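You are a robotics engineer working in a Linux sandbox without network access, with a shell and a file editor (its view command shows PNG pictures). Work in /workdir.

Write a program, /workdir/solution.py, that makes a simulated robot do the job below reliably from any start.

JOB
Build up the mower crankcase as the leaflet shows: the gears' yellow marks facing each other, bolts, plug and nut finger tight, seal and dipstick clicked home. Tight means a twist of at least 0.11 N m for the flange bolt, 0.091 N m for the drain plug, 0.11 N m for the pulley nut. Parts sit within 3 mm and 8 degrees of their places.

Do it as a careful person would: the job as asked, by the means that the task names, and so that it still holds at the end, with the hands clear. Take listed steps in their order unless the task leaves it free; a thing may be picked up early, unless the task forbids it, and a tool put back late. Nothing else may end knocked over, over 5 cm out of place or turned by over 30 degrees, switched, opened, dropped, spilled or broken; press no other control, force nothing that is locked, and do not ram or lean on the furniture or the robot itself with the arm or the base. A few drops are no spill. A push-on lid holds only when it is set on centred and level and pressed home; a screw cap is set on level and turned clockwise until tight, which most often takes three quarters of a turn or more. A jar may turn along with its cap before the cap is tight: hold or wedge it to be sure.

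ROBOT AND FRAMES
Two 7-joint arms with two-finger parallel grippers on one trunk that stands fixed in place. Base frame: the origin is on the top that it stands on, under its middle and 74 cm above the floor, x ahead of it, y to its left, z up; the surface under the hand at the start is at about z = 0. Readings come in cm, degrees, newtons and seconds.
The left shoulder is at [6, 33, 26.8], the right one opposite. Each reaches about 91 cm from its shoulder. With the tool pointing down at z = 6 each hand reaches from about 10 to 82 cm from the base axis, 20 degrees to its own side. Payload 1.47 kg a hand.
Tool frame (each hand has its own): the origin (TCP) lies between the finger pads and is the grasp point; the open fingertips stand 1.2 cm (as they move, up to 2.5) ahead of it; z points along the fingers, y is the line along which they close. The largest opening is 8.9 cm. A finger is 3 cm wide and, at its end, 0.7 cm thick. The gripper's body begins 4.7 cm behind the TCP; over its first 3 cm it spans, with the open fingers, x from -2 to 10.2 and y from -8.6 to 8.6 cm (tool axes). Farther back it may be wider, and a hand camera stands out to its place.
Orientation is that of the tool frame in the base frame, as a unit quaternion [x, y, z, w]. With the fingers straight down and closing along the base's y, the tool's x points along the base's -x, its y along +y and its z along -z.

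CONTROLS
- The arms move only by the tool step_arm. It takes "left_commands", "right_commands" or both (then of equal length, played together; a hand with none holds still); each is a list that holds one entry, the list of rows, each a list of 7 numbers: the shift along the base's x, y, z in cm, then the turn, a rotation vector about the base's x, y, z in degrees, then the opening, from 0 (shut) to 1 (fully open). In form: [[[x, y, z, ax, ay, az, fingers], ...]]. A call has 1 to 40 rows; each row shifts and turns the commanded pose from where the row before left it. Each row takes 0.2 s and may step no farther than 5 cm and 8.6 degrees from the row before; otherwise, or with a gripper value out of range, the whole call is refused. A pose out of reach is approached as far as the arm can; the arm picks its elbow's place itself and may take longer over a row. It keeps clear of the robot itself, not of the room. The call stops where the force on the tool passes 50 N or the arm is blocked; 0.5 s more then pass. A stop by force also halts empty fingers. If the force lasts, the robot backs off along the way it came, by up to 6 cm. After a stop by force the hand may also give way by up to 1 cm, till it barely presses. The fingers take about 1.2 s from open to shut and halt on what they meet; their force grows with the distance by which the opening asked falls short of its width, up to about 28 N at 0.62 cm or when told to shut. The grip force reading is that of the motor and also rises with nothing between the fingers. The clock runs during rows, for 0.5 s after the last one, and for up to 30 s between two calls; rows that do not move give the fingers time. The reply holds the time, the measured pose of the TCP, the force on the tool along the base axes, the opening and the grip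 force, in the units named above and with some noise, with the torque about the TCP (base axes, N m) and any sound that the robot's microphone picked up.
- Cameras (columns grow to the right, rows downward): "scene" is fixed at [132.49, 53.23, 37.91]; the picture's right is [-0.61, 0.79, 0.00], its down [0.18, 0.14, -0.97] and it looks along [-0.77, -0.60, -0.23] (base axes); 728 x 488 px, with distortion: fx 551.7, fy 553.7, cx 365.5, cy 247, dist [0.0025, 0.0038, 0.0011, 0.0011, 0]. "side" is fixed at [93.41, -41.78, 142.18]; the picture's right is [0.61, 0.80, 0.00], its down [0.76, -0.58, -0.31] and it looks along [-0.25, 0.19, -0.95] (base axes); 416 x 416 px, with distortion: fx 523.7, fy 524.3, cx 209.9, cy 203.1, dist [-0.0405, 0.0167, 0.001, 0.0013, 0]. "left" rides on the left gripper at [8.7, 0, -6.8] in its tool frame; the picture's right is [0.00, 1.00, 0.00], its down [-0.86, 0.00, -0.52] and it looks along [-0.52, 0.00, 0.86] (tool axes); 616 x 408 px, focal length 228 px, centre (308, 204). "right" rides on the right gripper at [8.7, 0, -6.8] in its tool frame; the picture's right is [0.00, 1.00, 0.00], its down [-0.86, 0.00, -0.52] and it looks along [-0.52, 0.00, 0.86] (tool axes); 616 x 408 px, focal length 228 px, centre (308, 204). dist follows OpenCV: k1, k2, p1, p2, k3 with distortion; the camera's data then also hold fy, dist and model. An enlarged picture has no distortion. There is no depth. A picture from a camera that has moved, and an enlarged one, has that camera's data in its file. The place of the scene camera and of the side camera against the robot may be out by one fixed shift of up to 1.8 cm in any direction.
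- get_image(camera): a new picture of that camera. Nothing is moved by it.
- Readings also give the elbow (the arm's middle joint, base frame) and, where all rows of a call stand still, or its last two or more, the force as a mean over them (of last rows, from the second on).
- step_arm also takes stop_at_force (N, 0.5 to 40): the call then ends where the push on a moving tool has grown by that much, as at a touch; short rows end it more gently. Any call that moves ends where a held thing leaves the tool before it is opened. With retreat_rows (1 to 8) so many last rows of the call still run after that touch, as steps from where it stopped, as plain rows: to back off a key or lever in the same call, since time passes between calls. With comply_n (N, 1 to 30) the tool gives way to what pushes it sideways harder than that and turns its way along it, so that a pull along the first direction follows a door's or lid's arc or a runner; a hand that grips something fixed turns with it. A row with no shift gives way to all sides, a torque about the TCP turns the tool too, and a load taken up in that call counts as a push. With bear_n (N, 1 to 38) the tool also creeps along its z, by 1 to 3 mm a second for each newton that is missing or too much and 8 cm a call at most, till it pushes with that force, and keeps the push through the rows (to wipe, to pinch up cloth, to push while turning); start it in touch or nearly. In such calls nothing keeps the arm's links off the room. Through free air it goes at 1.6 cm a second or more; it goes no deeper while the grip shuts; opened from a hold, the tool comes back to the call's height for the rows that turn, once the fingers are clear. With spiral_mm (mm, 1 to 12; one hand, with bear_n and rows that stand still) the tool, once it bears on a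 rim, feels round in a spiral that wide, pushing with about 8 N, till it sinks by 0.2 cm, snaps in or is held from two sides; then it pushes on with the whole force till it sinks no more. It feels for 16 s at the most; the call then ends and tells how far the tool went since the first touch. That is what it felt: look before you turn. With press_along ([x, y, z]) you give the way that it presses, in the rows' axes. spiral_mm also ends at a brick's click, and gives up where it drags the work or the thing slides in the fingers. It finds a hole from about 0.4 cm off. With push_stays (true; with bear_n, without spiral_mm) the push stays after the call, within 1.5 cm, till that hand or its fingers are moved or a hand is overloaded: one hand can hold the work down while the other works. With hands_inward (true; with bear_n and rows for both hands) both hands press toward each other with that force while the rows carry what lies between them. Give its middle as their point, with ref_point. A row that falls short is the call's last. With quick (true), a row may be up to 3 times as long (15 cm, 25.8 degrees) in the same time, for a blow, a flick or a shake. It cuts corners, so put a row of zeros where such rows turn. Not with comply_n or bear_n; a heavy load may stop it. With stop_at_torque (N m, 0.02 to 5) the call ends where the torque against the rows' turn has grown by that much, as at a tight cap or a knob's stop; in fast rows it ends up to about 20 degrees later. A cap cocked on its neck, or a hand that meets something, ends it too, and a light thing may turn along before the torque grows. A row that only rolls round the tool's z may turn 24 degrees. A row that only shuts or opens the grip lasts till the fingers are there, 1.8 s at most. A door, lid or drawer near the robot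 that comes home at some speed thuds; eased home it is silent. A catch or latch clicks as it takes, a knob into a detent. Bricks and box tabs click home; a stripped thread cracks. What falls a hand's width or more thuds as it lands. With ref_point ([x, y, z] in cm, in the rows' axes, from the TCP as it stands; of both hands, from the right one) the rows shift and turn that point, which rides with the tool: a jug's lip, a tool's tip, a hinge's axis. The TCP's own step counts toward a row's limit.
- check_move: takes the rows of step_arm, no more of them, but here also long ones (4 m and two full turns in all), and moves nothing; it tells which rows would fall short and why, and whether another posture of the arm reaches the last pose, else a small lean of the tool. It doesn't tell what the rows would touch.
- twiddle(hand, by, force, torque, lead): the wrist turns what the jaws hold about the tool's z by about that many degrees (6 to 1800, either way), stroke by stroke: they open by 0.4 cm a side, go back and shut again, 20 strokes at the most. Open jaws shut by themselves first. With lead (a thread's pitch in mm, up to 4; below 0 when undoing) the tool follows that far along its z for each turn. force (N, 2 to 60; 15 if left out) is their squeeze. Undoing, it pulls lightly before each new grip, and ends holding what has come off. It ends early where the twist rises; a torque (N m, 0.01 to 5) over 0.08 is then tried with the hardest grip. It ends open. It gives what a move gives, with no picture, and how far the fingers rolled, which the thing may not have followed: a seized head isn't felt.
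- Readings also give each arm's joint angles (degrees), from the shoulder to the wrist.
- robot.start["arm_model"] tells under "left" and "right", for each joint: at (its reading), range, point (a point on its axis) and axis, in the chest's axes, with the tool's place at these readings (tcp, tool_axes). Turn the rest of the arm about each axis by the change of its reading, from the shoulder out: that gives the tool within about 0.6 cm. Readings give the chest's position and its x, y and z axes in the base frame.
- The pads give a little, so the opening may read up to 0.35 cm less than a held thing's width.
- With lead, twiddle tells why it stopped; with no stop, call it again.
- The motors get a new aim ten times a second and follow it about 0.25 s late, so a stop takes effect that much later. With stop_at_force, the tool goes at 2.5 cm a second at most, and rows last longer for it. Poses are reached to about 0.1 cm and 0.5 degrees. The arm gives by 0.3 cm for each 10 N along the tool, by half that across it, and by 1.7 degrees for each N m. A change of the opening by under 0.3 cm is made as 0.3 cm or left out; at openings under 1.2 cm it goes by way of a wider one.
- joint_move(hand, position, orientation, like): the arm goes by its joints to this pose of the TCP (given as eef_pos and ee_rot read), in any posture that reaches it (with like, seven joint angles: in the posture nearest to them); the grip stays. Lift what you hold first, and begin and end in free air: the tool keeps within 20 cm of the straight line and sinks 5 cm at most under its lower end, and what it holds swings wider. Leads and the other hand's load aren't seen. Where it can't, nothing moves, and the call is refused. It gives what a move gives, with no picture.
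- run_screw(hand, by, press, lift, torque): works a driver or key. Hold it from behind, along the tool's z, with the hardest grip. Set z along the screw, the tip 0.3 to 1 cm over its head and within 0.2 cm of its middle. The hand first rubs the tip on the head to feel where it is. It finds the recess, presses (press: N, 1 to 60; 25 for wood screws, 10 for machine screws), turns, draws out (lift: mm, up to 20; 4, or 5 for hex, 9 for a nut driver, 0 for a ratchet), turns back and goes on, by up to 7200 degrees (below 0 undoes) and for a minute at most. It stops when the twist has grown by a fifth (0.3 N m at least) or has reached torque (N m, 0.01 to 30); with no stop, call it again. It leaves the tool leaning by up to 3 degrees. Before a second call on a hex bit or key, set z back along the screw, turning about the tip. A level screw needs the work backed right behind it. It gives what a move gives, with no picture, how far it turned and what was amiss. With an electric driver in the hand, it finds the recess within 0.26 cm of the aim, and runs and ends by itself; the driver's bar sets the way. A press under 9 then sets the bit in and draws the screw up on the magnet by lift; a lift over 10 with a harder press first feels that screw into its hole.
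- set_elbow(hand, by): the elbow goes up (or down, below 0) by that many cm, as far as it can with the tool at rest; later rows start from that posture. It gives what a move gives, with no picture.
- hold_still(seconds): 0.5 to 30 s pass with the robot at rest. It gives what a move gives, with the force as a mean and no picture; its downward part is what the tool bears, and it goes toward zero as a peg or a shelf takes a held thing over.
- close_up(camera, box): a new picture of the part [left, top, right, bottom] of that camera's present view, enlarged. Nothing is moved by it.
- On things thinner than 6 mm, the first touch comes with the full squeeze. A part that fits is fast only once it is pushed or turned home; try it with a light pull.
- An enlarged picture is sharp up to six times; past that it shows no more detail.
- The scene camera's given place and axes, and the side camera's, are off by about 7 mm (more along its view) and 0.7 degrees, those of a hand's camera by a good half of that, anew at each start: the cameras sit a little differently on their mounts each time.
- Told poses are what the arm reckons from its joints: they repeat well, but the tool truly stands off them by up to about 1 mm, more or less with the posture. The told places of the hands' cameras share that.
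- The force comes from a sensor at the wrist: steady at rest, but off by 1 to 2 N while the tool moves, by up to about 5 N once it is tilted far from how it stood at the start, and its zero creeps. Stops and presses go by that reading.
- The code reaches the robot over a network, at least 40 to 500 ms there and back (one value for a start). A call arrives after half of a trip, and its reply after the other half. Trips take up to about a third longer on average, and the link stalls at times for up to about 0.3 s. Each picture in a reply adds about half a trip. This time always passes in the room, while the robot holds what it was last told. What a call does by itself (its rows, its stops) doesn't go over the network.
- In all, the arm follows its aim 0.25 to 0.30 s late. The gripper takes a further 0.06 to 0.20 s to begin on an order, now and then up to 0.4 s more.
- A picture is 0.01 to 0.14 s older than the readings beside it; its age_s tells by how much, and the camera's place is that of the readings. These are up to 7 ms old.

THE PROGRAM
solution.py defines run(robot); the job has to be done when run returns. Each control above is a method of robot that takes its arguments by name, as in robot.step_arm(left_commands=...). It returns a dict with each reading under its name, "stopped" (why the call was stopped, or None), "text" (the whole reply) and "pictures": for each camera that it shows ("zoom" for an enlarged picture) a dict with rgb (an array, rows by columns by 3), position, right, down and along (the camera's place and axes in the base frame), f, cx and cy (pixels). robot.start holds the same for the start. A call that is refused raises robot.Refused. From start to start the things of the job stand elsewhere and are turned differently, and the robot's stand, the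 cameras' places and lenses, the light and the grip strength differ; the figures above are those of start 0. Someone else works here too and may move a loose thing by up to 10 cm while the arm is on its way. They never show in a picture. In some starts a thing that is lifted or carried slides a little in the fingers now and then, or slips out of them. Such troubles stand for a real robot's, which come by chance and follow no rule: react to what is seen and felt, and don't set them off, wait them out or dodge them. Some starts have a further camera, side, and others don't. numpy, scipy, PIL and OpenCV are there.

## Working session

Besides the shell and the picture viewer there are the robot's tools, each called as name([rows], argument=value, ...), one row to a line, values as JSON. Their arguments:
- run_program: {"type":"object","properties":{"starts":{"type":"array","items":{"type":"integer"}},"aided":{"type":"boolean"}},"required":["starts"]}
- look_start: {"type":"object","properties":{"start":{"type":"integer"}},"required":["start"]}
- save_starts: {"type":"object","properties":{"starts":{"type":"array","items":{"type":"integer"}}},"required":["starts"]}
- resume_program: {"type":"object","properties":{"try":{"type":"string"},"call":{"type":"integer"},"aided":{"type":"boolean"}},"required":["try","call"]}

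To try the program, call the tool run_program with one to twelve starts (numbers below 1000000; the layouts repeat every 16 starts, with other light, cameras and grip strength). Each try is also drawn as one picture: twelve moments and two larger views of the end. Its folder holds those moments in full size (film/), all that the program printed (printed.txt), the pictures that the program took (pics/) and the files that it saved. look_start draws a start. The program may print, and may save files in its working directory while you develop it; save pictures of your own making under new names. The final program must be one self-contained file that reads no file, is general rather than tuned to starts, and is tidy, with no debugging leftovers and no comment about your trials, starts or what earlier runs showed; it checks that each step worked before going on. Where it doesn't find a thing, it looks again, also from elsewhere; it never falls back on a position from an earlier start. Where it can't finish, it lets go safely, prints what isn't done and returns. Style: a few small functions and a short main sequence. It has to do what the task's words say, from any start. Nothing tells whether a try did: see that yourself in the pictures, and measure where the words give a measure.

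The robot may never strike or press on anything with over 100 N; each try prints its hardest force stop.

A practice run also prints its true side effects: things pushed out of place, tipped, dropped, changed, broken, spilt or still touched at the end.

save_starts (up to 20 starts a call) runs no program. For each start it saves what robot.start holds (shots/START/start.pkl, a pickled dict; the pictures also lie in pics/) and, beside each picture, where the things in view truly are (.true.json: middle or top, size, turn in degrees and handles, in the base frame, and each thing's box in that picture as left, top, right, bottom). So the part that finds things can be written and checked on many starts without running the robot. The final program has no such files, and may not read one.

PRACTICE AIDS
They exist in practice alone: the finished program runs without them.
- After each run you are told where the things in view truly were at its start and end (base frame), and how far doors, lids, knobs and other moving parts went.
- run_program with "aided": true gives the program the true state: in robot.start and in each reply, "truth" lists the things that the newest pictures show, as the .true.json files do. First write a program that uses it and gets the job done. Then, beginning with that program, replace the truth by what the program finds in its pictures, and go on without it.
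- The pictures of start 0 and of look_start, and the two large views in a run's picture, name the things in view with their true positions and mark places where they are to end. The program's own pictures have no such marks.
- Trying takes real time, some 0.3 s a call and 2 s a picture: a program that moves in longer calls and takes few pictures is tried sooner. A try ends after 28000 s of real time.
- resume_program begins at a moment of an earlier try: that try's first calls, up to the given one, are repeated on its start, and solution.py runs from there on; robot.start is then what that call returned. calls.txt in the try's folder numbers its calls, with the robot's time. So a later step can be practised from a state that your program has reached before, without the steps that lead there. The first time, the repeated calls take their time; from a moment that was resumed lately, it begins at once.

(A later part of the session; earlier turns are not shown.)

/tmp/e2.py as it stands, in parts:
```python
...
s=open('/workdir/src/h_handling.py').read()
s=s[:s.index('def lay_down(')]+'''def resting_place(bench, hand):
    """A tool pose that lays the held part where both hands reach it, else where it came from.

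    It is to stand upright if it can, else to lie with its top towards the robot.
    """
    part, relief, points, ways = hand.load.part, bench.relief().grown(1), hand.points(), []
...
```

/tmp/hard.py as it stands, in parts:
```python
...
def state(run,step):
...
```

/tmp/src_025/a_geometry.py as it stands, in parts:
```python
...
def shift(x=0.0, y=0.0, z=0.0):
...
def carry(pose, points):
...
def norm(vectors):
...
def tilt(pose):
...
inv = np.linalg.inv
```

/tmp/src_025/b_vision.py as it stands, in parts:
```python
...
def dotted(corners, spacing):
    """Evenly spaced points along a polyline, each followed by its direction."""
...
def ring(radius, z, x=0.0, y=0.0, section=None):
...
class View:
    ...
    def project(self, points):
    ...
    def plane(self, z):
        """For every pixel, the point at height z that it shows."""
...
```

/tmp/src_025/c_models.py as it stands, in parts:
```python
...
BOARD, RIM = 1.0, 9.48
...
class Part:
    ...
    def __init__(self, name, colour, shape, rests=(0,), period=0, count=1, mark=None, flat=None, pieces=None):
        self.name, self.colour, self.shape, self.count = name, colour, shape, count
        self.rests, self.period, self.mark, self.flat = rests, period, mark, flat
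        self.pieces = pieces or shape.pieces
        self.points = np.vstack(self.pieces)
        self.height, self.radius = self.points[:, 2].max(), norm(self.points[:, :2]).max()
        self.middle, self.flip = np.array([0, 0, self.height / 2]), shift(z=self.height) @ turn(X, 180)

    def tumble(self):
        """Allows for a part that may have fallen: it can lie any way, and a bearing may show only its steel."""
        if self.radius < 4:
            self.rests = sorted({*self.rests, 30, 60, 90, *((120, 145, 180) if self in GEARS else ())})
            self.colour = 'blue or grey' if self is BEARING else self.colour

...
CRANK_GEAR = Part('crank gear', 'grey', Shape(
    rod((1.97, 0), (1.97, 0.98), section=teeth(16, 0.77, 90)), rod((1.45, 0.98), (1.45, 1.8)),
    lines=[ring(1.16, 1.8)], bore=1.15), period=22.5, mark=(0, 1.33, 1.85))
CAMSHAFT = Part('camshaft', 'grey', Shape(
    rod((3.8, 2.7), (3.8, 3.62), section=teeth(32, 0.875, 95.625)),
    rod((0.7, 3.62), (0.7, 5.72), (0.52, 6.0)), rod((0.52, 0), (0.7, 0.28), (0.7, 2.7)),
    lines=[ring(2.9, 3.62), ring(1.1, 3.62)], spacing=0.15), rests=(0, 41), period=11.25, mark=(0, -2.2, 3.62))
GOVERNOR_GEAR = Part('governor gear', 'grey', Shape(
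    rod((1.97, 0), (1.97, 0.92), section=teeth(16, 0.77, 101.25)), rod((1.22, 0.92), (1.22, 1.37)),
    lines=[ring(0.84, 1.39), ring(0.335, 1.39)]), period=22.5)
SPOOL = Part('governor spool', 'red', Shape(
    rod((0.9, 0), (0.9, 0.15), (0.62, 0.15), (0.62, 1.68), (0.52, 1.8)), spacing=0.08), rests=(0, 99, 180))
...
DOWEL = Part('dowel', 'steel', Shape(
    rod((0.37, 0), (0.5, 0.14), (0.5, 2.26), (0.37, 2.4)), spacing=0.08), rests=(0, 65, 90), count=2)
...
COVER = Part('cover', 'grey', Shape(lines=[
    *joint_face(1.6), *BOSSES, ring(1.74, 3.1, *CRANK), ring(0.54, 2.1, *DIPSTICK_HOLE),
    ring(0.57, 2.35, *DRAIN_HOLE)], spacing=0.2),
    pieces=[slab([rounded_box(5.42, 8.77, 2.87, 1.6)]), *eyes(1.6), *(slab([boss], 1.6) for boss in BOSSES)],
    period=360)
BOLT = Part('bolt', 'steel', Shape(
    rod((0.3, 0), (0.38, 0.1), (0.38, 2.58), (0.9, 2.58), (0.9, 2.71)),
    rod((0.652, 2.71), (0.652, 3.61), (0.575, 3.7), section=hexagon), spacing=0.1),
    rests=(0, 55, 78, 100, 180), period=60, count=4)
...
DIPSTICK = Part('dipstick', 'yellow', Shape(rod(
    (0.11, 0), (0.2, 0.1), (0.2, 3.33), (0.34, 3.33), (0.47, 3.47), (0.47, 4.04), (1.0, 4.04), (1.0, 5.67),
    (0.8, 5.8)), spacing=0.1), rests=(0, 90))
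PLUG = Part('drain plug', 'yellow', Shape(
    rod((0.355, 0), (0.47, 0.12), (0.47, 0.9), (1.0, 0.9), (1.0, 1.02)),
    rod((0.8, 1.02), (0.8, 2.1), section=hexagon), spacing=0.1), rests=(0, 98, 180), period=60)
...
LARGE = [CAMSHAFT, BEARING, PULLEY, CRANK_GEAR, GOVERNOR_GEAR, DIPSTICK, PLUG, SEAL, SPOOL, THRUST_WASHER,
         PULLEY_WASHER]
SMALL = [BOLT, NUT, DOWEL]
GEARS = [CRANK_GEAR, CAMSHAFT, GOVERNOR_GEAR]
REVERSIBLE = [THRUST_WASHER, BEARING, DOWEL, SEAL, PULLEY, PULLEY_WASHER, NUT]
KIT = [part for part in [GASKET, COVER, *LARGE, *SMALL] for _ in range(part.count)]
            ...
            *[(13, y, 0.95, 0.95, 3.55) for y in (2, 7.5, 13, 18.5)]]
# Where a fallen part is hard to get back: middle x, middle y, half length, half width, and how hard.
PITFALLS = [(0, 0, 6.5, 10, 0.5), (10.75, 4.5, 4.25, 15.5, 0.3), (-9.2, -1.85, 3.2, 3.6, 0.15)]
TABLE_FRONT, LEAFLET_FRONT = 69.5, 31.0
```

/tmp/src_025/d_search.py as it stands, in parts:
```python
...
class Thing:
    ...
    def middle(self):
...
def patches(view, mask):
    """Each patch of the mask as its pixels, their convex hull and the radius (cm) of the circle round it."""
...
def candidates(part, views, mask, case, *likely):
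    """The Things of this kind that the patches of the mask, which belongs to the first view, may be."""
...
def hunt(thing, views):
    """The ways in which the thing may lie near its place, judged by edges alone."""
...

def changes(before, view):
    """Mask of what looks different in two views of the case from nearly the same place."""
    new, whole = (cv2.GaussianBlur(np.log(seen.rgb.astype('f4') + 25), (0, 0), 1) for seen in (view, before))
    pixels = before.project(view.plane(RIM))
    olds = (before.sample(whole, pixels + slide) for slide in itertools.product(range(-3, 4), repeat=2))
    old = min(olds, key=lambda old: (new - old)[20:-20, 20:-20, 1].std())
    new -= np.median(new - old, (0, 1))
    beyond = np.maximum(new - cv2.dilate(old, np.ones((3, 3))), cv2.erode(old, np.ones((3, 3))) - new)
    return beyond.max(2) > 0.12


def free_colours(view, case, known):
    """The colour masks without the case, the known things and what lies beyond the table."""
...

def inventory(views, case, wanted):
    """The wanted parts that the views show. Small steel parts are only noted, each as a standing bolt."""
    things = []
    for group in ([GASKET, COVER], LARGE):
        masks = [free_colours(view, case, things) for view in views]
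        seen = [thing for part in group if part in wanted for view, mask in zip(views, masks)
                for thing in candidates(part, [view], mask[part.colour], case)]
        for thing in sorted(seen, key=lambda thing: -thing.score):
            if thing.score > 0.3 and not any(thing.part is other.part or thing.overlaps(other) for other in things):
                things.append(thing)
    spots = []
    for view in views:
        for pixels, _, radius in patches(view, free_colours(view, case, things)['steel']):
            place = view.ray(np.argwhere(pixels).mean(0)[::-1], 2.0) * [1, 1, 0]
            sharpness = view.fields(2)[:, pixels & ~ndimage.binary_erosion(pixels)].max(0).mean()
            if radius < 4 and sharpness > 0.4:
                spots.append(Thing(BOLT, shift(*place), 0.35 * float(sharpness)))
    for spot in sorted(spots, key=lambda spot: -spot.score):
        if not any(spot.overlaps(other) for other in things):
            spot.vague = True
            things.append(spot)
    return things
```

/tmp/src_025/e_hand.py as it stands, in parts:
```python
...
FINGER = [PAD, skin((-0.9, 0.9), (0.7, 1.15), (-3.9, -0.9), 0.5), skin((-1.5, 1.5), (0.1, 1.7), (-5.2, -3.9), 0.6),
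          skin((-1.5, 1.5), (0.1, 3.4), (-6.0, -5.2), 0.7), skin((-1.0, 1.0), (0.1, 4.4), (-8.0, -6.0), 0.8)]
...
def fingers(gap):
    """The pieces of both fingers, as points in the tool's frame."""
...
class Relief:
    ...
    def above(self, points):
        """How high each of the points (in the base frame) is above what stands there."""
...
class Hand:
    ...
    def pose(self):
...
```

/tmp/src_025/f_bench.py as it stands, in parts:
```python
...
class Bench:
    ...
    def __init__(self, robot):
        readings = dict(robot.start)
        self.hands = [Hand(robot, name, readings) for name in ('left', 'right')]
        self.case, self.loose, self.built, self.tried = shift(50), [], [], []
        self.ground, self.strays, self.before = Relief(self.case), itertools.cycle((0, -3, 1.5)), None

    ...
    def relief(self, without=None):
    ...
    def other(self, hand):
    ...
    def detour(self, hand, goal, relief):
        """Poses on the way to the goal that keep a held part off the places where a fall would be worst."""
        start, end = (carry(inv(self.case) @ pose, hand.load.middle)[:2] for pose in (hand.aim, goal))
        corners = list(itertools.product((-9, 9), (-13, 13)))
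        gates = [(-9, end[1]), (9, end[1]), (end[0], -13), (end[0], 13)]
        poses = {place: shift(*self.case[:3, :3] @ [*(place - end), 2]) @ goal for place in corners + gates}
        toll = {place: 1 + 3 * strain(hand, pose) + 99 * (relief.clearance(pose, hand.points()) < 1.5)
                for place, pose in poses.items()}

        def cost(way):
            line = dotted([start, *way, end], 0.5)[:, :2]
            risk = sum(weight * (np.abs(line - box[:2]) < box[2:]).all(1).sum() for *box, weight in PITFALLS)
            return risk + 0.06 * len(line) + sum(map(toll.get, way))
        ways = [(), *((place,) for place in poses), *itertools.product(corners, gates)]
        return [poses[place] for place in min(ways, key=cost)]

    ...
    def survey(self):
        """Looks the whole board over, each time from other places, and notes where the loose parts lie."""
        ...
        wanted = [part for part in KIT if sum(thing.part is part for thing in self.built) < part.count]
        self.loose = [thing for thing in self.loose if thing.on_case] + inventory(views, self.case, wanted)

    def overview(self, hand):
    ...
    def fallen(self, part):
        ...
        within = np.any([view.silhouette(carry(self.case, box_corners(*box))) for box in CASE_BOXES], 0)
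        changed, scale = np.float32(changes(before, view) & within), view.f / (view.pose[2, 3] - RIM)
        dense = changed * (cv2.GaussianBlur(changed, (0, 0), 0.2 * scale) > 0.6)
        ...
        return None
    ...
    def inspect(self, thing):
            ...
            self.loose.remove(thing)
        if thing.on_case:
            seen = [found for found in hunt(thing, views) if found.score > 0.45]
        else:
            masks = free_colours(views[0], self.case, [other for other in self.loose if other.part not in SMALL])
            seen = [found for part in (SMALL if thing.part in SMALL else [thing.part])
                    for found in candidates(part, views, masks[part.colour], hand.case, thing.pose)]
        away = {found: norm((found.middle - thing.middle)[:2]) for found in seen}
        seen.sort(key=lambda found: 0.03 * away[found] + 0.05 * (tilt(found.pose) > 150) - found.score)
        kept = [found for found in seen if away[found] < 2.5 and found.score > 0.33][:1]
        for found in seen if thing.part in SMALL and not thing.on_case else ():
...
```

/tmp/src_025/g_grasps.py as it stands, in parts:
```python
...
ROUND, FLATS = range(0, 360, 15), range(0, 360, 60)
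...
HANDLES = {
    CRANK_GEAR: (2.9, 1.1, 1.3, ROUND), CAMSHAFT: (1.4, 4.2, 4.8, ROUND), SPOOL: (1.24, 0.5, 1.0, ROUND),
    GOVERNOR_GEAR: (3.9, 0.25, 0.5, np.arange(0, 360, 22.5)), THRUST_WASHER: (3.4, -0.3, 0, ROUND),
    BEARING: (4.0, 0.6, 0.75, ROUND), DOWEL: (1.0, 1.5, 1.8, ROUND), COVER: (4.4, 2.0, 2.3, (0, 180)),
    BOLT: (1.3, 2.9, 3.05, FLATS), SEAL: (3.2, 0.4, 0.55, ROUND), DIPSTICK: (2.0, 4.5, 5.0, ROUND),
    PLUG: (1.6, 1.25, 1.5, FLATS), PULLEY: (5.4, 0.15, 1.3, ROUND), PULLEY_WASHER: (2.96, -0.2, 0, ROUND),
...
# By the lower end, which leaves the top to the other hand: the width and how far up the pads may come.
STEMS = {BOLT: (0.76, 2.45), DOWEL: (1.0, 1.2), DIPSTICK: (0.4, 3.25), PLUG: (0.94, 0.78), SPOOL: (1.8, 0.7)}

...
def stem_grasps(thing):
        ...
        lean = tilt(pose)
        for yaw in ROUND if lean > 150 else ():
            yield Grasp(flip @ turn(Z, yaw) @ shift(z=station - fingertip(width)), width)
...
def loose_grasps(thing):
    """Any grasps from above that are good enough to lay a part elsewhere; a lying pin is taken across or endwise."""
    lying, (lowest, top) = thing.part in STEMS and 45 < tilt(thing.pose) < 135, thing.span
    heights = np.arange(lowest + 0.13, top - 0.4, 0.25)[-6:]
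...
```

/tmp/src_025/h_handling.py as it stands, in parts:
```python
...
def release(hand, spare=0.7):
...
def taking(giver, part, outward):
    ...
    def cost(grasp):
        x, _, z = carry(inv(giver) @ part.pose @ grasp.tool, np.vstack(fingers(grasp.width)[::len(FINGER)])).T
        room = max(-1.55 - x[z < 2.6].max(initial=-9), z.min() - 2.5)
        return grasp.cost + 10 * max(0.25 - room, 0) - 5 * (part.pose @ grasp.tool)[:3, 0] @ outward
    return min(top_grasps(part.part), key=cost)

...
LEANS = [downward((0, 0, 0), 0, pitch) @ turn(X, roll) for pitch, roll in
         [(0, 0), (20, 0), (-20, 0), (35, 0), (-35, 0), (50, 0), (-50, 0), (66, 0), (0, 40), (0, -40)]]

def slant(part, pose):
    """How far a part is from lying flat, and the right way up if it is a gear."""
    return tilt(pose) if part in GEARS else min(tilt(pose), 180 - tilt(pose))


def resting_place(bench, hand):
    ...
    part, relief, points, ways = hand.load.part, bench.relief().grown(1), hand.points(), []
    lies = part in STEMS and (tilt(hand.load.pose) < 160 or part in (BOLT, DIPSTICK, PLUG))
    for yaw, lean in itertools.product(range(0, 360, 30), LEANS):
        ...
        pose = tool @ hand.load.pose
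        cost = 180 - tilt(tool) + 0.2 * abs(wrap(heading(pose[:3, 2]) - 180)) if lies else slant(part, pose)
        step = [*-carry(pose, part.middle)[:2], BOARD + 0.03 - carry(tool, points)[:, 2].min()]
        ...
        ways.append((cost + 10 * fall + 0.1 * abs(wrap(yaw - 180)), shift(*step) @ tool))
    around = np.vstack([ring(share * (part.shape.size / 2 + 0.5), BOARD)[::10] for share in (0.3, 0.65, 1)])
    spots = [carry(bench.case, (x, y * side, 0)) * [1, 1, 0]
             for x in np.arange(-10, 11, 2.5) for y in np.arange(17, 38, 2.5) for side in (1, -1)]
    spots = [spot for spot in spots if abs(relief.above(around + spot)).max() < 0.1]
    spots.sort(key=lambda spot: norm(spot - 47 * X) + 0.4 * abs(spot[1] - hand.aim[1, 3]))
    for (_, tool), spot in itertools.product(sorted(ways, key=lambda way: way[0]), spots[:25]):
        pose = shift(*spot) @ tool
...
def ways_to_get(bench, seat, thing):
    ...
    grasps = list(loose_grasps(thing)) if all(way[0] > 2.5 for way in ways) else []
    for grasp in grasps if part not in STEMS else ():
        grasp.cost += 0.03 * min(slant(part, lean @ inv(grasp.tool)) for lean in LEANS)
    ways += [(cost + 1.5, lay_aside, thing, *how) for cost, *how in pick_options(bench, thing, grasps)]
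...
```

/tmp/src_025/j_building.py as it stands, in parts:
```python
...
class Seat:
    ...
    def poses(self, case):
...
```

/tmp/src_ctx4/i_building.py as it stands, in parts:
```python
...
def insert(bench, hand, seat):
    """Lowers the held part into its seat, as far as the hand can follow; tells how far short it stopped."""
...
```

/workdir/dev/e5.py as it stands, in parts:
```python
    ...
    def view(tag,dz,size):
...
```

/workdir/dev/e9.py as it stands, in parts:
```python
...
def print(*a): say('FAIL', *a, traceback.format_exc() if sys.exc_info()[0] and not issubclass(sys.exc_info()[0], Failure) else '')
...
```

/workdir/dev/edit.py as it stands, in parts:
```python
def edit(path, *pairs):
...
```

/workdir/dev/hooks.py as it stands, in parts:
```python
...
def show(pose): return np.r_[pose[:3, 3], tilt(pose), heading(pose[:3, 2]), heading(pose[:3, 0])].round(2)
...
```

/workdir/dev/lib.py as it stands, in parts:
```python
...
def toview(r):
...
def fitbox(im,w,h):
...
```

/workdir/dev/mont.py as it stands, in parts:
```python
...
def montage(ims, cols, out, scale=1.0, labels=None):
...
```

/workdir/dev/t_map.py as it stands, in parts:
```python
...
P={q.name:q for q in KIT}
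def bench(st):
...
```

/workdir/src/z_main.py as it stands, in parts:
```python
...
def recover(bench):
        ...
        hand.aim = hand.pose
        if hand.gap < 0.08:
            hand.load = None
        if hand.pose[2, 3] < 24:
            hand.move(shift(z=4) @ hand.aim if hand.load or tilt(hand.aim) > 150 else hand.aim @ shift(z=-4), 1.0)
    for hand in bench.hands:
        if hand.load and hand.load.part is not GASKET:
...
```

View /tmp/m.png

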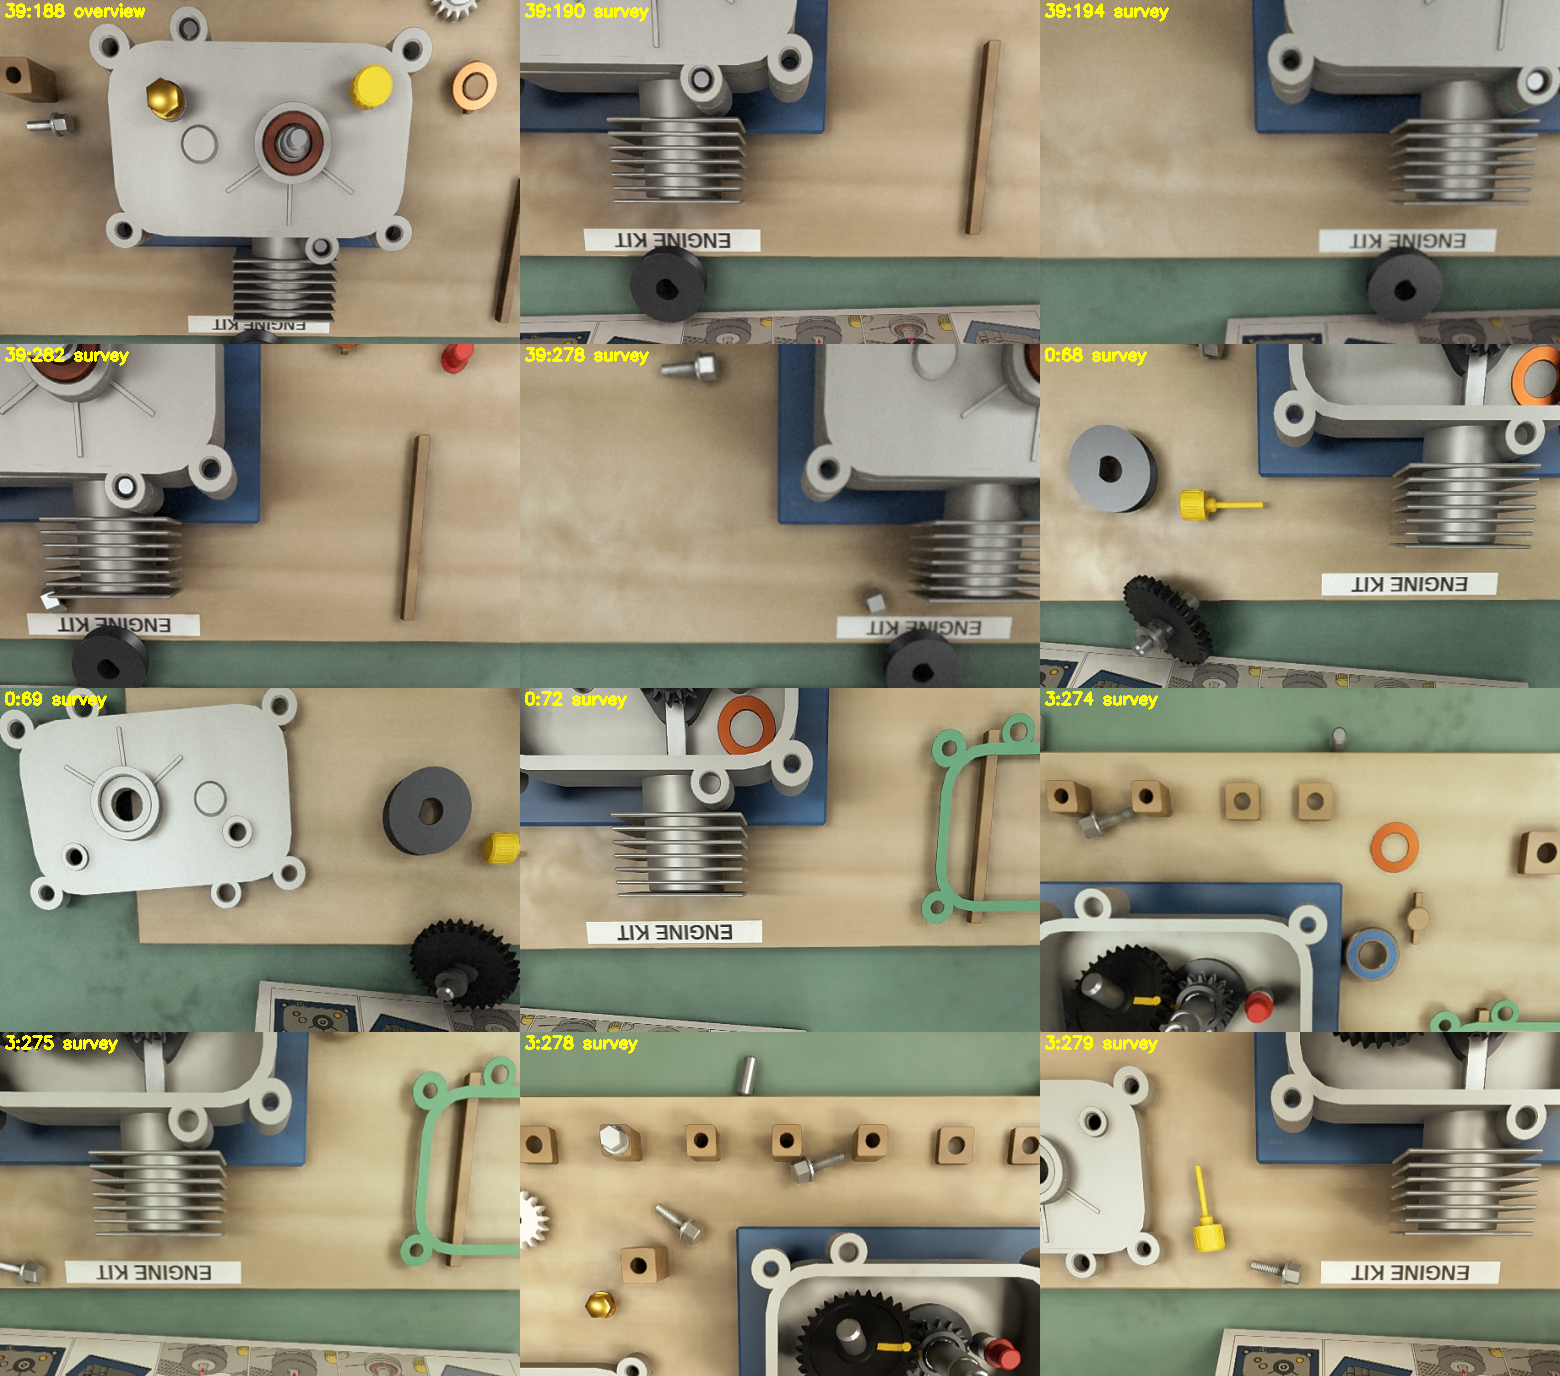

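```bash
cd /workdir && for d in runs/0{18,19,20,21,22,23,24,25}_*; do [ -f $d/out.txt ] || continue; echo -n "$(basename $d) steps=$(grep -c '^STEP' $d/out.txt): "; grep "stopped SLIP" $d/out.txt | sed -E 's/.*t=([0-9]+) . (\w+) ([a-z_0-9<]+) .*SLIP the ([a-z ]+) slipped.* (True|False)/[\4|\3]/; s/call2<//' | tr '\n' ' '; echo; done; cat src/b_vision.py | sed -n 95,228p
```

```text
018_start10 steps=0: 
019_start10 steps=0: 
020_start0 steps=0: 
020_start1 steps=0: 
020_start10 steps=0: 
020_start13 steps=0: 
020_start14 steps=0: 
020_start3 steps=0: 
020_start4 steps=0: 
020_start8 steps=0: 
021_start0 steps=20: [governor spool|swing<travel<bring<line_up<deliver] [dowel|swing<travel<bring<line_up<deliver] 
021_start1 steps=10: [governor gear|go<go<pick] [bearing|swing<travel<bring<line_up<deliver] [dowel|swing<travel<bring<line_up] 
021_start10 steps=20: [bolt|swing<travel<bring<lay_down<lay_down] 
021_start13 steps=20: 
021_start14 steps=20: 
021_start3 steps=20: 
021_start4 steps=20: [dipstick|go<go<pick] 
021_start8 steps=20: 
022_start10 steps=2: [dowel|go<go<travel] 
022_start13 steps=2: 
022_start4 steps=2: 
023_start34 steps=20: [bolt|swing<travel<bring<line_up<deliver] 
023_start37 steps=20: [seal|go<go<pick] [dipstick|swing<travel<bring<line_up<deliver] 
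023_start44 steps=20: 
023_start47 steps=20: [camshaft|swing<travel<bring<line_up<deliver] [drain plug|go<go<pick] 
024_start38 steps=20: 
024_start39 steps=20: 
024_start41 steps=20: [bearing|swing<travel<bring<line_up<deliver] 
024_start43 steps=20: 
025_start0 steps=7: [crank gear|lower<lower<deliver] [bearing|go<go] 
025_start3 steps=7: [crank gear|go<go] 
025_start38 steps=10: 
025_start39 steps=10: 

class View:
    """A picture together with its camera's pose (columns right, down, along)."""

    def __init__(self, picture, pose):
        self.rgb, self.pose, self.f = picture['rgb'], pose, picture['f']
        self.centre = np.array([picture['cx'], picture['cy']]) - 0.5
        self.blind, self.cache = np.zeros(self.rgb.shape[:2], 'u1'), {}
        level = cv2.GaussianBlur(np.log(self.rgb.astype('f4') + 25), (0, 0), 0.9)
        gx, gy = (cv2.Scharr(level, -1, dx, 1 - dx, scale=1 / 32) for dx in (1, 0))
        self.tensor = np.dstack([(gx * gx).mean(2), (gx * gy).mean(2), (gy * gy).mean(2)])

    def project(self, points):
        local = (points - self.pose[:3, 3]) @ self.pose[:3, :3]
        return self.centre + self.f * local[..., :2] / np.maximum(local[..., 2:], 0.1)

    def ray(self, pixels, z):
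        """Where the lines of sight through these pixels meet the height z."""
        way = np.insert((np.asarray(pixels) - self.centre) / self.f, 2, 1, axis=-1) @ self.pose[:3, :3].T
        return self.pose[:3, 3] + way * (z - self.pose[2, 3]) / way[..., 2:]

    def plane(self, z):
        """For every pixel, the point at height z that it shows."""
        return self.ray(np.dstack(np.indices(self.blind.shape)[::-1]), z)

    def silhouette(self, points, grow=0):
        """Mask of the convex hull round the points."""
        corners = cv2.convexHull(np.int32(self.project(points).clip(-5000, 5000) + 0.5))
        mask = cv2.fillConvexPoly(np.zeros_like(self.blind), corners, 1)
        return cv2.dilate(mask, np.ones((2 * grow + 1,) * 2)) > 0

    def shows(self, points):
        """Which points lie in the picture and outside its blind part (fingers, a held thing)."""
        pixels, corner = self.project(points), np.array(self.blind.shape[::-1]) - 3
        u, v = np.int32(np.clip(pixels, 0, corner)).T
        return ((pixels > 2) & (pixels < corner)).all(-1) & (self.blind[v, u] == 0)

    def trace(self, shape, pose):
        """The shape's visible edge points, their pixels and their normals in the picture."""
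        edges = shape.edges(carry(inv(pose), self.pose[:3, 3]))
        edges = edges[self.shows(carry(pose, edges[:, :3]))]
        points = carry(pose, edges[:, :3])
        pixels = self.project(points)
        way = unit(self.project(carry(pose, edges[:, :3] + 0.01 * edges[:, 3:])) - pixels)
        return points, pixels, way[:, ::-1] * [1, -1]

    def sample(self, image, pixels):
        return cv2.remap(image, pixels.astype('f4'), None, cv2.INTER_LINEAR)

    def contrast(self, pixels, normals):
        """How clearly an edge runs across each normal; pixels has a row of places for each."""
        return clearness(self.sample(self.tensor, pixels), *np.float32(normals.T[..., None]))

    def fields(self, slack):
        """For eight directions, the clearest edge within slack pixels of each pixel."""
        if slack not in self.cache:
            fields = [clearness(self.tensor, np.cos(a), np.sin(a)) for a in np.arange(8, dtype='f4') * np.pi / 8]
            fields = [cv2.blur(cv2.dilate(field, np.ones((2 * slack + 1,) * 2)), (3, 3)) for field in fields]
            self.cache[slack] = np.array(fields, 'f2')
        return self.cache[slack]


def profiles(shape, pose, views, basis, reach):
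    """Contrast along each edge point's normal, and how far each basis step moves the point on it."""
    along, slopes, steps = [], [], np.arange(-reach, reach + 0.1, 0.5)
    for view in views:
        points, pixels, normals = view.trace(shape, pose)
        if len(points):
            along.append(view.contrast(pixels[:, None] + steps[:, None] * normals[:, None], normals))
            moved = points + 0.01 * (basis[:, None, :3]
                                     + np.cross(np.radians(basis[:, None, 3:]), points - pose[:3, 3]))
            slopes.append(((view.project(moved) - pixels) * normals).sum(-1).T * 100)
    if not along:
        return np.zeros((1, len(steps))), np.zeros((1, len(basis)))
    return np.vstack(along), np.vstack(slopes)


def explore(along, slopes, start):
    """Random search, narrowing as it goes, for the step that lays most points on edges."""
    some = RANDOM.permutation(len(along))[:250]
    along, slopes, middle = along[some], slopes[some], along.shape[1] // 2
    mean, root = np.zeros(len(start)), np.eye(len(start))
    for count in (1500, 500, 300, 300, 300, 300):
        width = int(np.clip(np.median(norm(slopes @ root)) * 0.5, 2, 40))
        wide = ndimage.uniform_filter1d(ndimage.maximum_filter1d(along, width, 1), width + 1, 1)
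        steps = mean + RANDOM.normal(size=(count, len(start))) @ root.T
        at = np.clip(2 * steps @ slopes.T + middle + 0.5, 0, 2 * middle).astype(int)
        merit = wide[np.arange(len(wide)), at].mean(1) - 0.002 * ((start + steps) ** 2).sum(1)
        best = np.argsort(-merit)[:20]
        elite = steps[best] - steps[best[:4]].mean(0)
        mean = steps[best[:4]].mean(0)
        root = np.linalg.cholesky(elite.T @ elite / 20 + 0.05 * root @ root.T)
    return mean


def settle(along, slopes, start):
    """The step that lays the points on their nearest edges, by weighted least squares."""
    peaks = np.where(along >= ndimage.maximum_filter1d(along, 3, 1), along, 0)
    left, right = np.roll(along, 1, 1), np.roll(along, -1, 1)
    fine = np.clip((right - left) / (2 * (2 * along - left - right) + 1e-6), -0.5, 0.5)
    at = (np.arange(along.shape[1]) - along.shape[1] // 2 + fine) / 2
    step = np.zeros(len(start))
    for width in (2.0, 1.5, 1.2, 1.0, 0.8, 0.8):
        pull = peaks ** 2 * np.exp(-0.5 * ((at - (slopes @ step)[:, None]) / width) ** 2)
        total = pull.sum(1) + 1e-9
        weighted = slopes.T * (total / (total + 0.15)) * 0.3
        step = np.linalg.solve(weighted @ slopes + np.eye(len(step)),
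                               weighted @ ((pull * at).sum(1) / total) - start)
    return step


def fit(shape, pose, views, spread, about=None, searches=1):
    """The pose near the given one that suits the views best, and how well it does (0 to 1).

    spread tells how far it may be off: three shifts and three turns, in the frame about if one is given.
    """
    about = shift(*pose[:3, 3]) if about is None else about
    basis = (np.kron(np.eye(2), about[:3, :3]) * spread).T[np.array(spread) > 0]
    basis[:, :3] += np.cross(np.radians(basis[:, 3:]), pose[:3, 3] - about[:3, 3])
    step, found = np.zeros(len(basis)), pose
    for search in range(searches):
        scale = 0.4 ** search
        reach = np.percentile(norm(profiles(shape, found, views, basis * scale, 1)[1]), 90)
        along, slopes = profiles(shape, found, views, basis * scale, int(np.clip(2.5 * reach, 6, 120)))
        step += scale * explore(along, slopes, step)
        found = nudge(pose, step @ basis)
    for _ in range(3):
        step += settle(*profiles(shape, found, views, basis, 7), step)
        found = nudge(pose, step @ basis)
    return found, match(shape, found, views)


def match(shape, pose, views):
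    return float(profiles(shape, pose, views, np.eye(6)[:1], 1)[0].max(1).mean())
```

```bash
cd /workdir && cat dev/edit.py && python3 - <<'EOF'
import sys; sys.path.insert(0,'dev')
from edit import edit
edit('src/z_main.py',
("""        if hand.gap < 0.08:
            hand.load = None
""","""        if hand.gap < 0.08:
            hand.load = None
        elif hand.load is None and hand.opening < hand.gap - 0.3:
            release(hand)
"""))
edit('src/c_models.py',
("""        self.rests, self.period, self.mark, self.flat = rests, period, mark, flat
""","""        self.rests, self.period, self.mark, self.flat, self.fell = rests, period, mark, flat, False
"""),
("""        if self.radius < 4:
            self.rests = sorted({*self.rests, 30, 60, 90, *((120, 145, 180) if self in GEARS else ())})
""","""        self.fell = True
        if self.radius < 4:
            self.rests = sorted({*self.rests, 30, 60, 90, *((120, 140, 180) if self in GEARS else ())})
"""),
("""REVERSIBLE = [""","""PINS = [BOLT, DOWEL, DIPSTICK, PLUG, SPOOL]
REVERSIBLE = ["""),
("""PITFALLS = [(0, 0, 6.5, 10, 0.5), (10.75, 4.5, 4.25, 15.5, 0.3), (-9.2, -1.85, 3.2, 3.6, 0.15)]""",
"""PITFALLS = [(0, 0, 6.5, 10, 0.5), (10.75, 4.5, 4.25, 15.5, 0.3), (-11, -1.85, 5, 5, 0.2), (5, -16.5, 3.5, 3.5, 0.2)]"""))
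edit('src/d_search.py',
('''def changes(before, view):
    """Mask of what looks different in two views of the case from nearly the same place."""
    new, whole = (cv2.GaussianBlur(np.log(seen.rgb.astype('f4') + 25), (0, 0), 1) for seen in (view, before))
    pixels = before.project(view.plane(RIM))''','''def changes(before, view, height):
    """Mask of what looks different in two views, from nearly the same place, of things at about this height."""
    new, whole = (cv2.GaussianBlur(np.log(seen.rgb.astype('f4') + 25), (0, 0), 1) for seen in (view, before))
    pixels = before.project(view.plane(height))'''),
('''def inventory(views, case, wanted):
    """The wanted parts that the views show. Small steel parts are only noted, each as a standing bolt."""
    things = []
''','''def inventory(views, case, wanted, earlier):
    """The wanted parts that the views show. Small steel parts are only noted, each as a standing bolt.

    A fallen part may touch something of its own colour, so it is also sought in what the earlier views lack.
    """
    @functools.cache
    def novel(view):
        return changes(min(earlier, key=lambda old: norm(old.pose[:3, 3] - view.pose[:3, 3])), view, BOARD)

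    things = []
'''),
('''                for thing in candidates(part, [view], mask[part.colour], case)]
''','''                for area in ([True, novel(view)] if part.fell else [True])
                for thing in candidates(part, [view], mask[part.colour] & area, case)]
'''))
edit('src/f_bench.py',
("""        self.case, self.loose, self.built, self.tried = shift(50), [], [], []
""","""        self.case, self.loose, self.built, self.tried, self.tiles = shift(50), [], [], [], []
"""),
("""        self.loose = [thing for thing in self.loose if thing.on_case] + inventory(views, self.case, wanted)
""","""        self.tiles = self.tiles or views
        self.loose = [thing for thing in self.loose if thing.on_case] + inventory(views, self.case, wanted, self.tiles)
"""),
("changes(before, view) & within","changes(before, view, RIM) & within"),
("""        if thing.on_case:
            seen = [found for found in hunt(thing, views) if found.score > 0.45]
        else:
            masks = free_colours(views[0], self.case, [other for other in self.loose if other.part not in SMALL])
            seen = [found for part in (SMALL if thing.part in SMALL else [thing.part])
                    for found in candidates(part, views, masks[part.colour], hand.case, thing.pose)]
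""","""        masks = free_colours(views[0], self.case, [other for other in self.loose if other.part not in SMALL])
        seen = [found for part in (SMALL if thing.part in SMALL else [thing.part]) if not thing.on_case
                for found in candidates(part, views, masks[part.colour], hand.case, thing.pose)]
        if thing.on_case or thing.part.fell and thing.part in LARGE and all(found.score < 0.5 for found in seen):
            seen += [found for found in hunt(thing, views) if found.score > 0.45]
"""),
("""        def cost(way):
            line = dotted([start, *way, end], 0.5)[:, :2]
            risk = sum(weight * (np.abs(line - box[:2]) < box[2:]).all(1).sum() for *box, weight in PITFALLS)
""","""        pitfalls = PITFALLS[any(thing.part is COVER for thing in self.built):]

        def cost(way):
            line = dotted([start, *way, end], 0.5)[:, :2]
            risk = sum(weight * (np.abs(line - box[:2]) < box[2:]).all(1).sum() for *box, weight in pitfalls)
"""),
("""for place, pose in poses.items()}

        pitfalls""","""for place, pose in poses.items()}
        pitfalls"""))
edit('src/c_models.py',("# Where a fallen part is hard to get back: middle x, middle y, half length, half width, and how hard.",
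"# Where a fallen part is hard to get back, first the open case: middle x and y, half length and width, and how hard."))
edit('src/g_grasps.py',
("""STEMS = {BOLT: (0.76, 2.45), DOWEL: (1.0, 1.2), DIPSTICK: (0.4, 3.25), PLUG: (0.94, 0.78), SPOOL: (1.8, 0.7)}""",
"""STEMS = {BOLT: (0.76, 2.45), DOWEL: (1.0, 1.2), DIPSTICK: (0.4, 3.25), PLUG: (0.94, 0.78), SPOOL: (1.8, 0.7),
         CRANK_GEAR: (3.9, 0.75), CAMSHAFT: (1.4, 2.2), GOVERNOR_GEAR: (3.9, 0.75)}"""),
("for yaw in ROUND if lean > 150 else ():","for yaw in HANDLES[thing.part][3] if lean > 132 else ():"),
("lying, (lowest, top) = thing.part in STEMS and","lying, (lowest, top) = thing.part in PINS and"))
edit('src/h_handling.py',
("""        x, _, z = carry(inv(giver) @ part.pose @ grasp.tool, np.vstack(fingers(grasp.width)[::len(FINGER)])).T
        room = max(-1.55 - x[z < 2.6].max(initial=-9), z.min() - 2.5)
        return grasp.cost + 10 * max(0.25 - room, 0) - 5 * (part.pose @ grasp.tool)[:3, 0] @ outward
""","""        x, y, z = carry(inv(giver) @ part.pose @ grasp.tool, np.vstack(fingers(grasp.width)[::len(FINGER)])).T
        room = np.max([abs(x) - 1.55, STEMS[part.part][0] / 2 - abs(y), z - 2.5], 0).min()
        return grasp.cost + 10 * (max(0.25 - room, 0) + (room < 0)) - 5 * (part.pose @ grasp.tool)[:3, 0] @ outward
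"""),
('''def slant(part, pose):
    """How far a part is from lying flat, and the right way up if it is a gear."""
    return tilt(pose) if part in GEARS else min(tilt(pose), 180 - tilt(pose))
''','''def slant(pose):
    """How far a part is from lying flat, either way up."""
    return min(tilt(pose), 180 - tilt(pose))
'''),
("lies = part in STEMS and","lies = part in PINS and"),
("if lies else slant(part, pose)","if lies else slant(pose)"),
("""    around = np.vstack([ring(share * (part.shape.size / 2 + 0.5), BOARD)[::10] for share in (0.3, 0.65, 1)])
    spots = [carry(bench.case, (x, y * side, 0)) * [1, 1, 0]
             for x in np.arange(-10, 11, 2.5) for y in np.arange(17, 38, 2.5) for side in (1, -1)]
    spots = [spot for spot in spots if abs(relief.above(around + spot)).max() < 0.1]
    spots.sort(key=lambda spot: norm(spot - 47 * X) + 0.4 * abs(spot[1] - hand.aim[1, 3]))
""","""    around = np.vstack([ring(share * (part.shape.size / 2 + 0.5), BOARD)[::10] for share in (0.3, 0.65, 1)])
    spots = [carry(bench.case, (x, y * side, 0)) * [1, 1, 0]
             for x in np.arange(-10, 11, 2.5) for y in np.arange(17, 38, 2.5) for side in (1, -1)]
    spots.sort(key=lambda spot: 9 * (abs(relief.above(around + spot)) > 0.1).sum() + norm(spot - 47 * X)
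               + 0.4 * abs(spot[1] - hand.aim[1, 3]))
"""),
("""    for grasp in grasps if part not in STEMS else ():
        grasp.cost += 0.03 * min(slant(part, lean @ inv(grasp.tool)) for lean in LEANS)""",
"""    for grasp in grasps if part not in PINS else ():
        grasp.cost += 0.03 * min(slant(lean @ inv(grasp.tool)) for lean in LEANS)"""))
EOF
awk 'length>120' src/*.py; grep -n "def ring" -A5 src/b_vision.py; grep -n "self.size" src/b_vision.py; cat dev/t_map.py | head -30
```

```text
def edit(path, *pairs):
    s=open('/workdir/'+path).read()
    for a,b in pairs:
        assert s.count(a)==1,(path,s.count(a),a)
        s=s.replace(a,b)
    open('/workdir/'+path,'w').write(s)
16:def ring(radius, z, x=0.0, y=0.0, section=None):
17-    angle = np.radians(np.arange(0, 360.1, 0.5))
18-    radius = radius * (section(angle) if section else 1)
19-    return np.c_[x + radius * np.cos(angle), y + radius * np.sin(angle), z + 0 * angle]
20-
21-
55:        self.size = norm(np.ptp(self.marks[:, :3], axis=0))
72:        steps = np.arange(0.06, self.size, max(0.1, self.size / 50))[:, None, None]
import sys; sys.path.insert(0,'/workdir/dev')
from lib import *
P={q.name:q for q in KIT}
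def bench(st):
    b=Bench(FakeRobot(st)); K=shift(49.5,case_y(st)); b.case=K; b.ground=Relief(K)
    for h in b.hands: h.case=K
    b.loose=[Thing(P[n],p,s) for n,p,s,v in pickle.load(open(f'/workdir/data/loose{st}.pkl','rb'))]
    return b
def picture(b,box=(2,22,-14,26),scale=2):
    h=b.relief().height; x0,x1,y0,y1=[int((v-c)/.1) for v,c in zip(box,np.repeat(Relief.CORNER,2))]
    im=cv2.applyColorMap(np.uint8(np.clip(h[x0:x1,y0:y1]/5,0,1)*255),cv2.COLORMAP_TURBO)
    return cv2.resize(im,None,fx=scale,fy=scale,interpolation=cv2.INTER_NEAREST)
if __name__=='__main__':
    ims=[]
    for st in map(int,sys.argv[1:]):
        im=picture(bench(st)); cv2.putText(im,str(st),(5,25),0,.8,(255,255,255),2); ims.append(im)
    cv2.imwrite('/tmp/m.png',np.vstack([np.hstack(ims[k:k+2]) for k in range(0,len(ims),2)]))
```

```bash
cd /workdir && cat > /tmp/t1.py <<'EOF'
import sys; sys.path.insert(0,'/tmp')
from hard import *
def surveys(R):
    V=[r for r in R if r['kind']=='view' and r['who'].startswith('survey')]
    out=[]
    for k in range(0,len(V)-7,8):
        vs=[toview(r) for r in V[k:k+8]]
        for h in ('left','right'):
            w=[r['wood'] for r in R if r['kind']=='view' and r['hand']==h and r['wood'] is not None][0]
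            for v in vs:
                if v.hand==h: v.wood=w
        out.append(vs)
    return out
run,step,name,lo,hi=sys.argv[1],int(sys.argv[2]),sys.argv[3],int(sys.argv[4]),int(sys.argv[5])
b,R=state(run,step); S=surveys(R); part=P[name]; part.tumble()
wanted=[p for p in KIT if sum(t.part is p for t in b.built)<p.count]
for vs in [s for s in S if lo<=s[0].number<=hi][:3]:
    t0=time.process_time(); T=inventory(vs,b.case,wanted,S[0])
    print(vs[0].number,[(t.middle.round(1).tolist(),round(tilt(t.pose)),round(float(t.score),2)) for t in T if t.part is part],round(time.process_time()-t0))
EOF
(python3 /tmp/t1.py 025_start39 17 pulley 189 260 > /tmp/a1 & python3 /tmp/t1.py 025_start0 1 camshaft 67 130 > /tmp/a2 & python3 /tmp/t1.py 025_start3 5 bearing 274 330 > /tmp/a3 & python3 /tmp/t1.py 025_start3 0 "crank gear" 17 60 > /tmp/a4 & python3 /tmp/t1.py 025_start0 0 "crank gear" 17 60 > /tmp/a5 & wait); tail /tmp/a[1-5]; nproc
```

```text
Still running in the background as job /tmp/bash_jobs.1000/24a386f9ef9d (pid 13250).
```

```bash
tail /tmp/a[1-5]; nproc; top -bn1 | head -12
```

```text
==> /tmp/a1 <==

==> /tmp/a2 <==

==> /tmp/a3 <==

==> /tmp/a4 <==

==> /tmp/a5 <==
2
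top - 07:54:11 up 1 day,  4:13,  0 users,  load average: 5.50, 4.86, 3.07
Tasks: 86 total, 4 running, 82 sleep, 0 d-sleep, 0 stopped, 0 zombie
%Cpu(s): 92.9 us,  4.8 sy,  0.0 ni,  0.0 id,  0.0 wa,  0.0 hi,  0.0 si,  2.4 st 
MiB Mem :   3984.7 total,    695.7 free,   3342.4 used,    141.2 buff/cache     
MiB Swap:      0.0 total,      0.0 free,      0.0 used.    642.3 avail Mem 

  PID USER      PR  NI    VIRT    RES    SHR S  %CPU  %MEM     TIME+ COMMAND
13257 agent     20   0 1550356   1.0g  18792 R  74.3  25.6   4:15.34 python3.13
13254 agent     20   0 1385296 879808  18764 R  59.5  21.6   3:55.09 python3.13
13255 agent     20   0 1724916   1.2g  18768 R  54.5  29.9   3:49.94 python3.13
    1 root      10 -10   68048  15248  10140 S   0.0   0.4   6:07.98 process_a+
    2 root      20   0       0      0      0 S   0.0   0.0   0:00.02 kthreadd
```

```bash
sleep 120; tail /tmp/a[1-5]; ps aux | grep t1.py | head; cat /tmp/bash_jobs.1000/24a386f9ef9d/stderr
```

```text
==> /tmp/a1 <==
189 [] 134
197 [([34.1, 11.2, 2.9], 60, 0.32)] 83
206 [([31.7, 10.3, 1.3], 12, 0.57)] 64

==> /tmp/a2 <==

==> /tmp/a3 <==

==> /tmp/a4 <==

==> /tmp/a5 <==
agent    13316  0.0  0.0   4320  2672 ?        S    07:56   0:00 grep t1.py
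```

```bash
pkill -f t1.py; cd /workdir && cat > /tmp/t2.py <<'EOF'
import sys; sys.path.insert(0,'/tmp')
from hard import *
def tiles(R,nums):
    vs=[toview(r) for r in R if r['kind']=='view' and r['number'] in nums]
    for v in vs: v.wood=[r['wood'] for r in R if r['kind']=='view' and r['hand']==v.hand and r['wood'] is not None][0]
    return vs
def first(R): return tiles(R,[r['number'] for r in R if r['kind']=='view' and r['who'].startswith('survey')][:8])
if __name__=='__main__':
  ims=[]
  for run,step,name,nums in (('025_start39',17,'pulley',(190,194,198)),('025_start0',1,'camshaft',(68,69)),('025_start3',5,'bearing',(274,)),('025_start3',0,'crank gear',(21,22,25,26)),('025_start0',0,'crank gear',(21,22,25,26))):
    b,R=state(run,step); F=first(R); part=P[name]; part.tumble()
    for v in tiles(R,nums):
        if name=='crank gear' and not (v.pose[0,3]>55 and v.hand=='right' and v.pose[1,3]>b.case[1,3]-20): continue
        t0=time.process_time(); n=changes(min(F,key=lambda o:norm(o.pose[:3,3]-v.pose[:3,3])),v,BOARD); m=free_colours(v,b.case,[])[part.colour]
        im=v.rgb[...,::-1].copy(); im[m&~n]=im[m&~n]//2+np.uint8([120,0,0]); im[m&n]=im[m&n]//2+np.uint8([0,0,120]); im[n&~m]=im[n&~m]//2+np.uint8([0,90,0])
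        ims.append(fitbox(im,520,520)); print(v.number,v.rgb.shape,round(time.process_time()-t0,1),[round(r,1) for _,_,r in patches(v,m&n)])
  montage(ims,3,'/tmp/m.png')
EOF
python3 /tmp/t2.py
```

```text
190 (408, 616, 3) 0.3 [np.float64(22.2), np.float64(1.0)]
194 (408, 616, 3) 0.4 [np.float64(14.3), np.float64(1.1)]
198 (408, 616, 3) 0.3 [np.float64(0.6), np.float64(4.3), np.float64(1.6), np.float64(1.5), np.float64(1.1), np.float64(0.5)]
68 (408, 616, 3) 0.3 [np.float64(0.9), np.float64(0.6), np.float64(5.0), np.float64(0.6), np.float64(14.8), np.float64(7.5), np.float64(2.7), np.float64(3.1)]
69 (408, 616, 3) 0.3 [np.float64(0.7), np.float64(0.9), np.float64(2.6), np.float64(1.2), np.float64(11.5), np.float64(0.8), np.float64(0.8), np.float64(0.6), np.float64(2.3), np.float64(0.7), np.float64(0.7), np.float64(1.1), np.float64(1.6), np.float64(1.1), np.float64(1.8), np.float64(0.6), np.float64(1.2), np.float64(2.0), np.float64(1.4), np.float64(2.3), np.float64(3.2), np.float64(2.3), np.float64(0.4), np.float64(1.7), np.float64(7.0), np.float64(0.8), np.float64(11.0)]
274 (408, 616, 3) 0.4 [np.float64(0.9), np.float64(0.6), np.float64(3.5), np.float64(9.0), np.float64(3.6), np.float64(0.9), np.float64(0.7), np.float64(0.6)]
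26 (408, 616, 3) 0.4 [np.float64(1.7), np.float64(1.1), np.float64(2.0), np.float64(2.5), np.float64(0.9), np.float64(0.9), np.float64(0.7), np.float64(0.6), np.float64(0.7), np.float64(1.6), np.float64(0.5), np.float64(0.6)]
26 (408, 616, 3) 0.4 [np.float64(1.1), np.float64(1.5), np.float64(2.6), np.float64(2.2), np.float64(1.0), np.float64(0.6), np.float64(2.4), np.float64(0.6), np.float64(1.2), np.float64(0.9), np.float64(0.5), np.float64(0.5), np.float64(1.3)]
```

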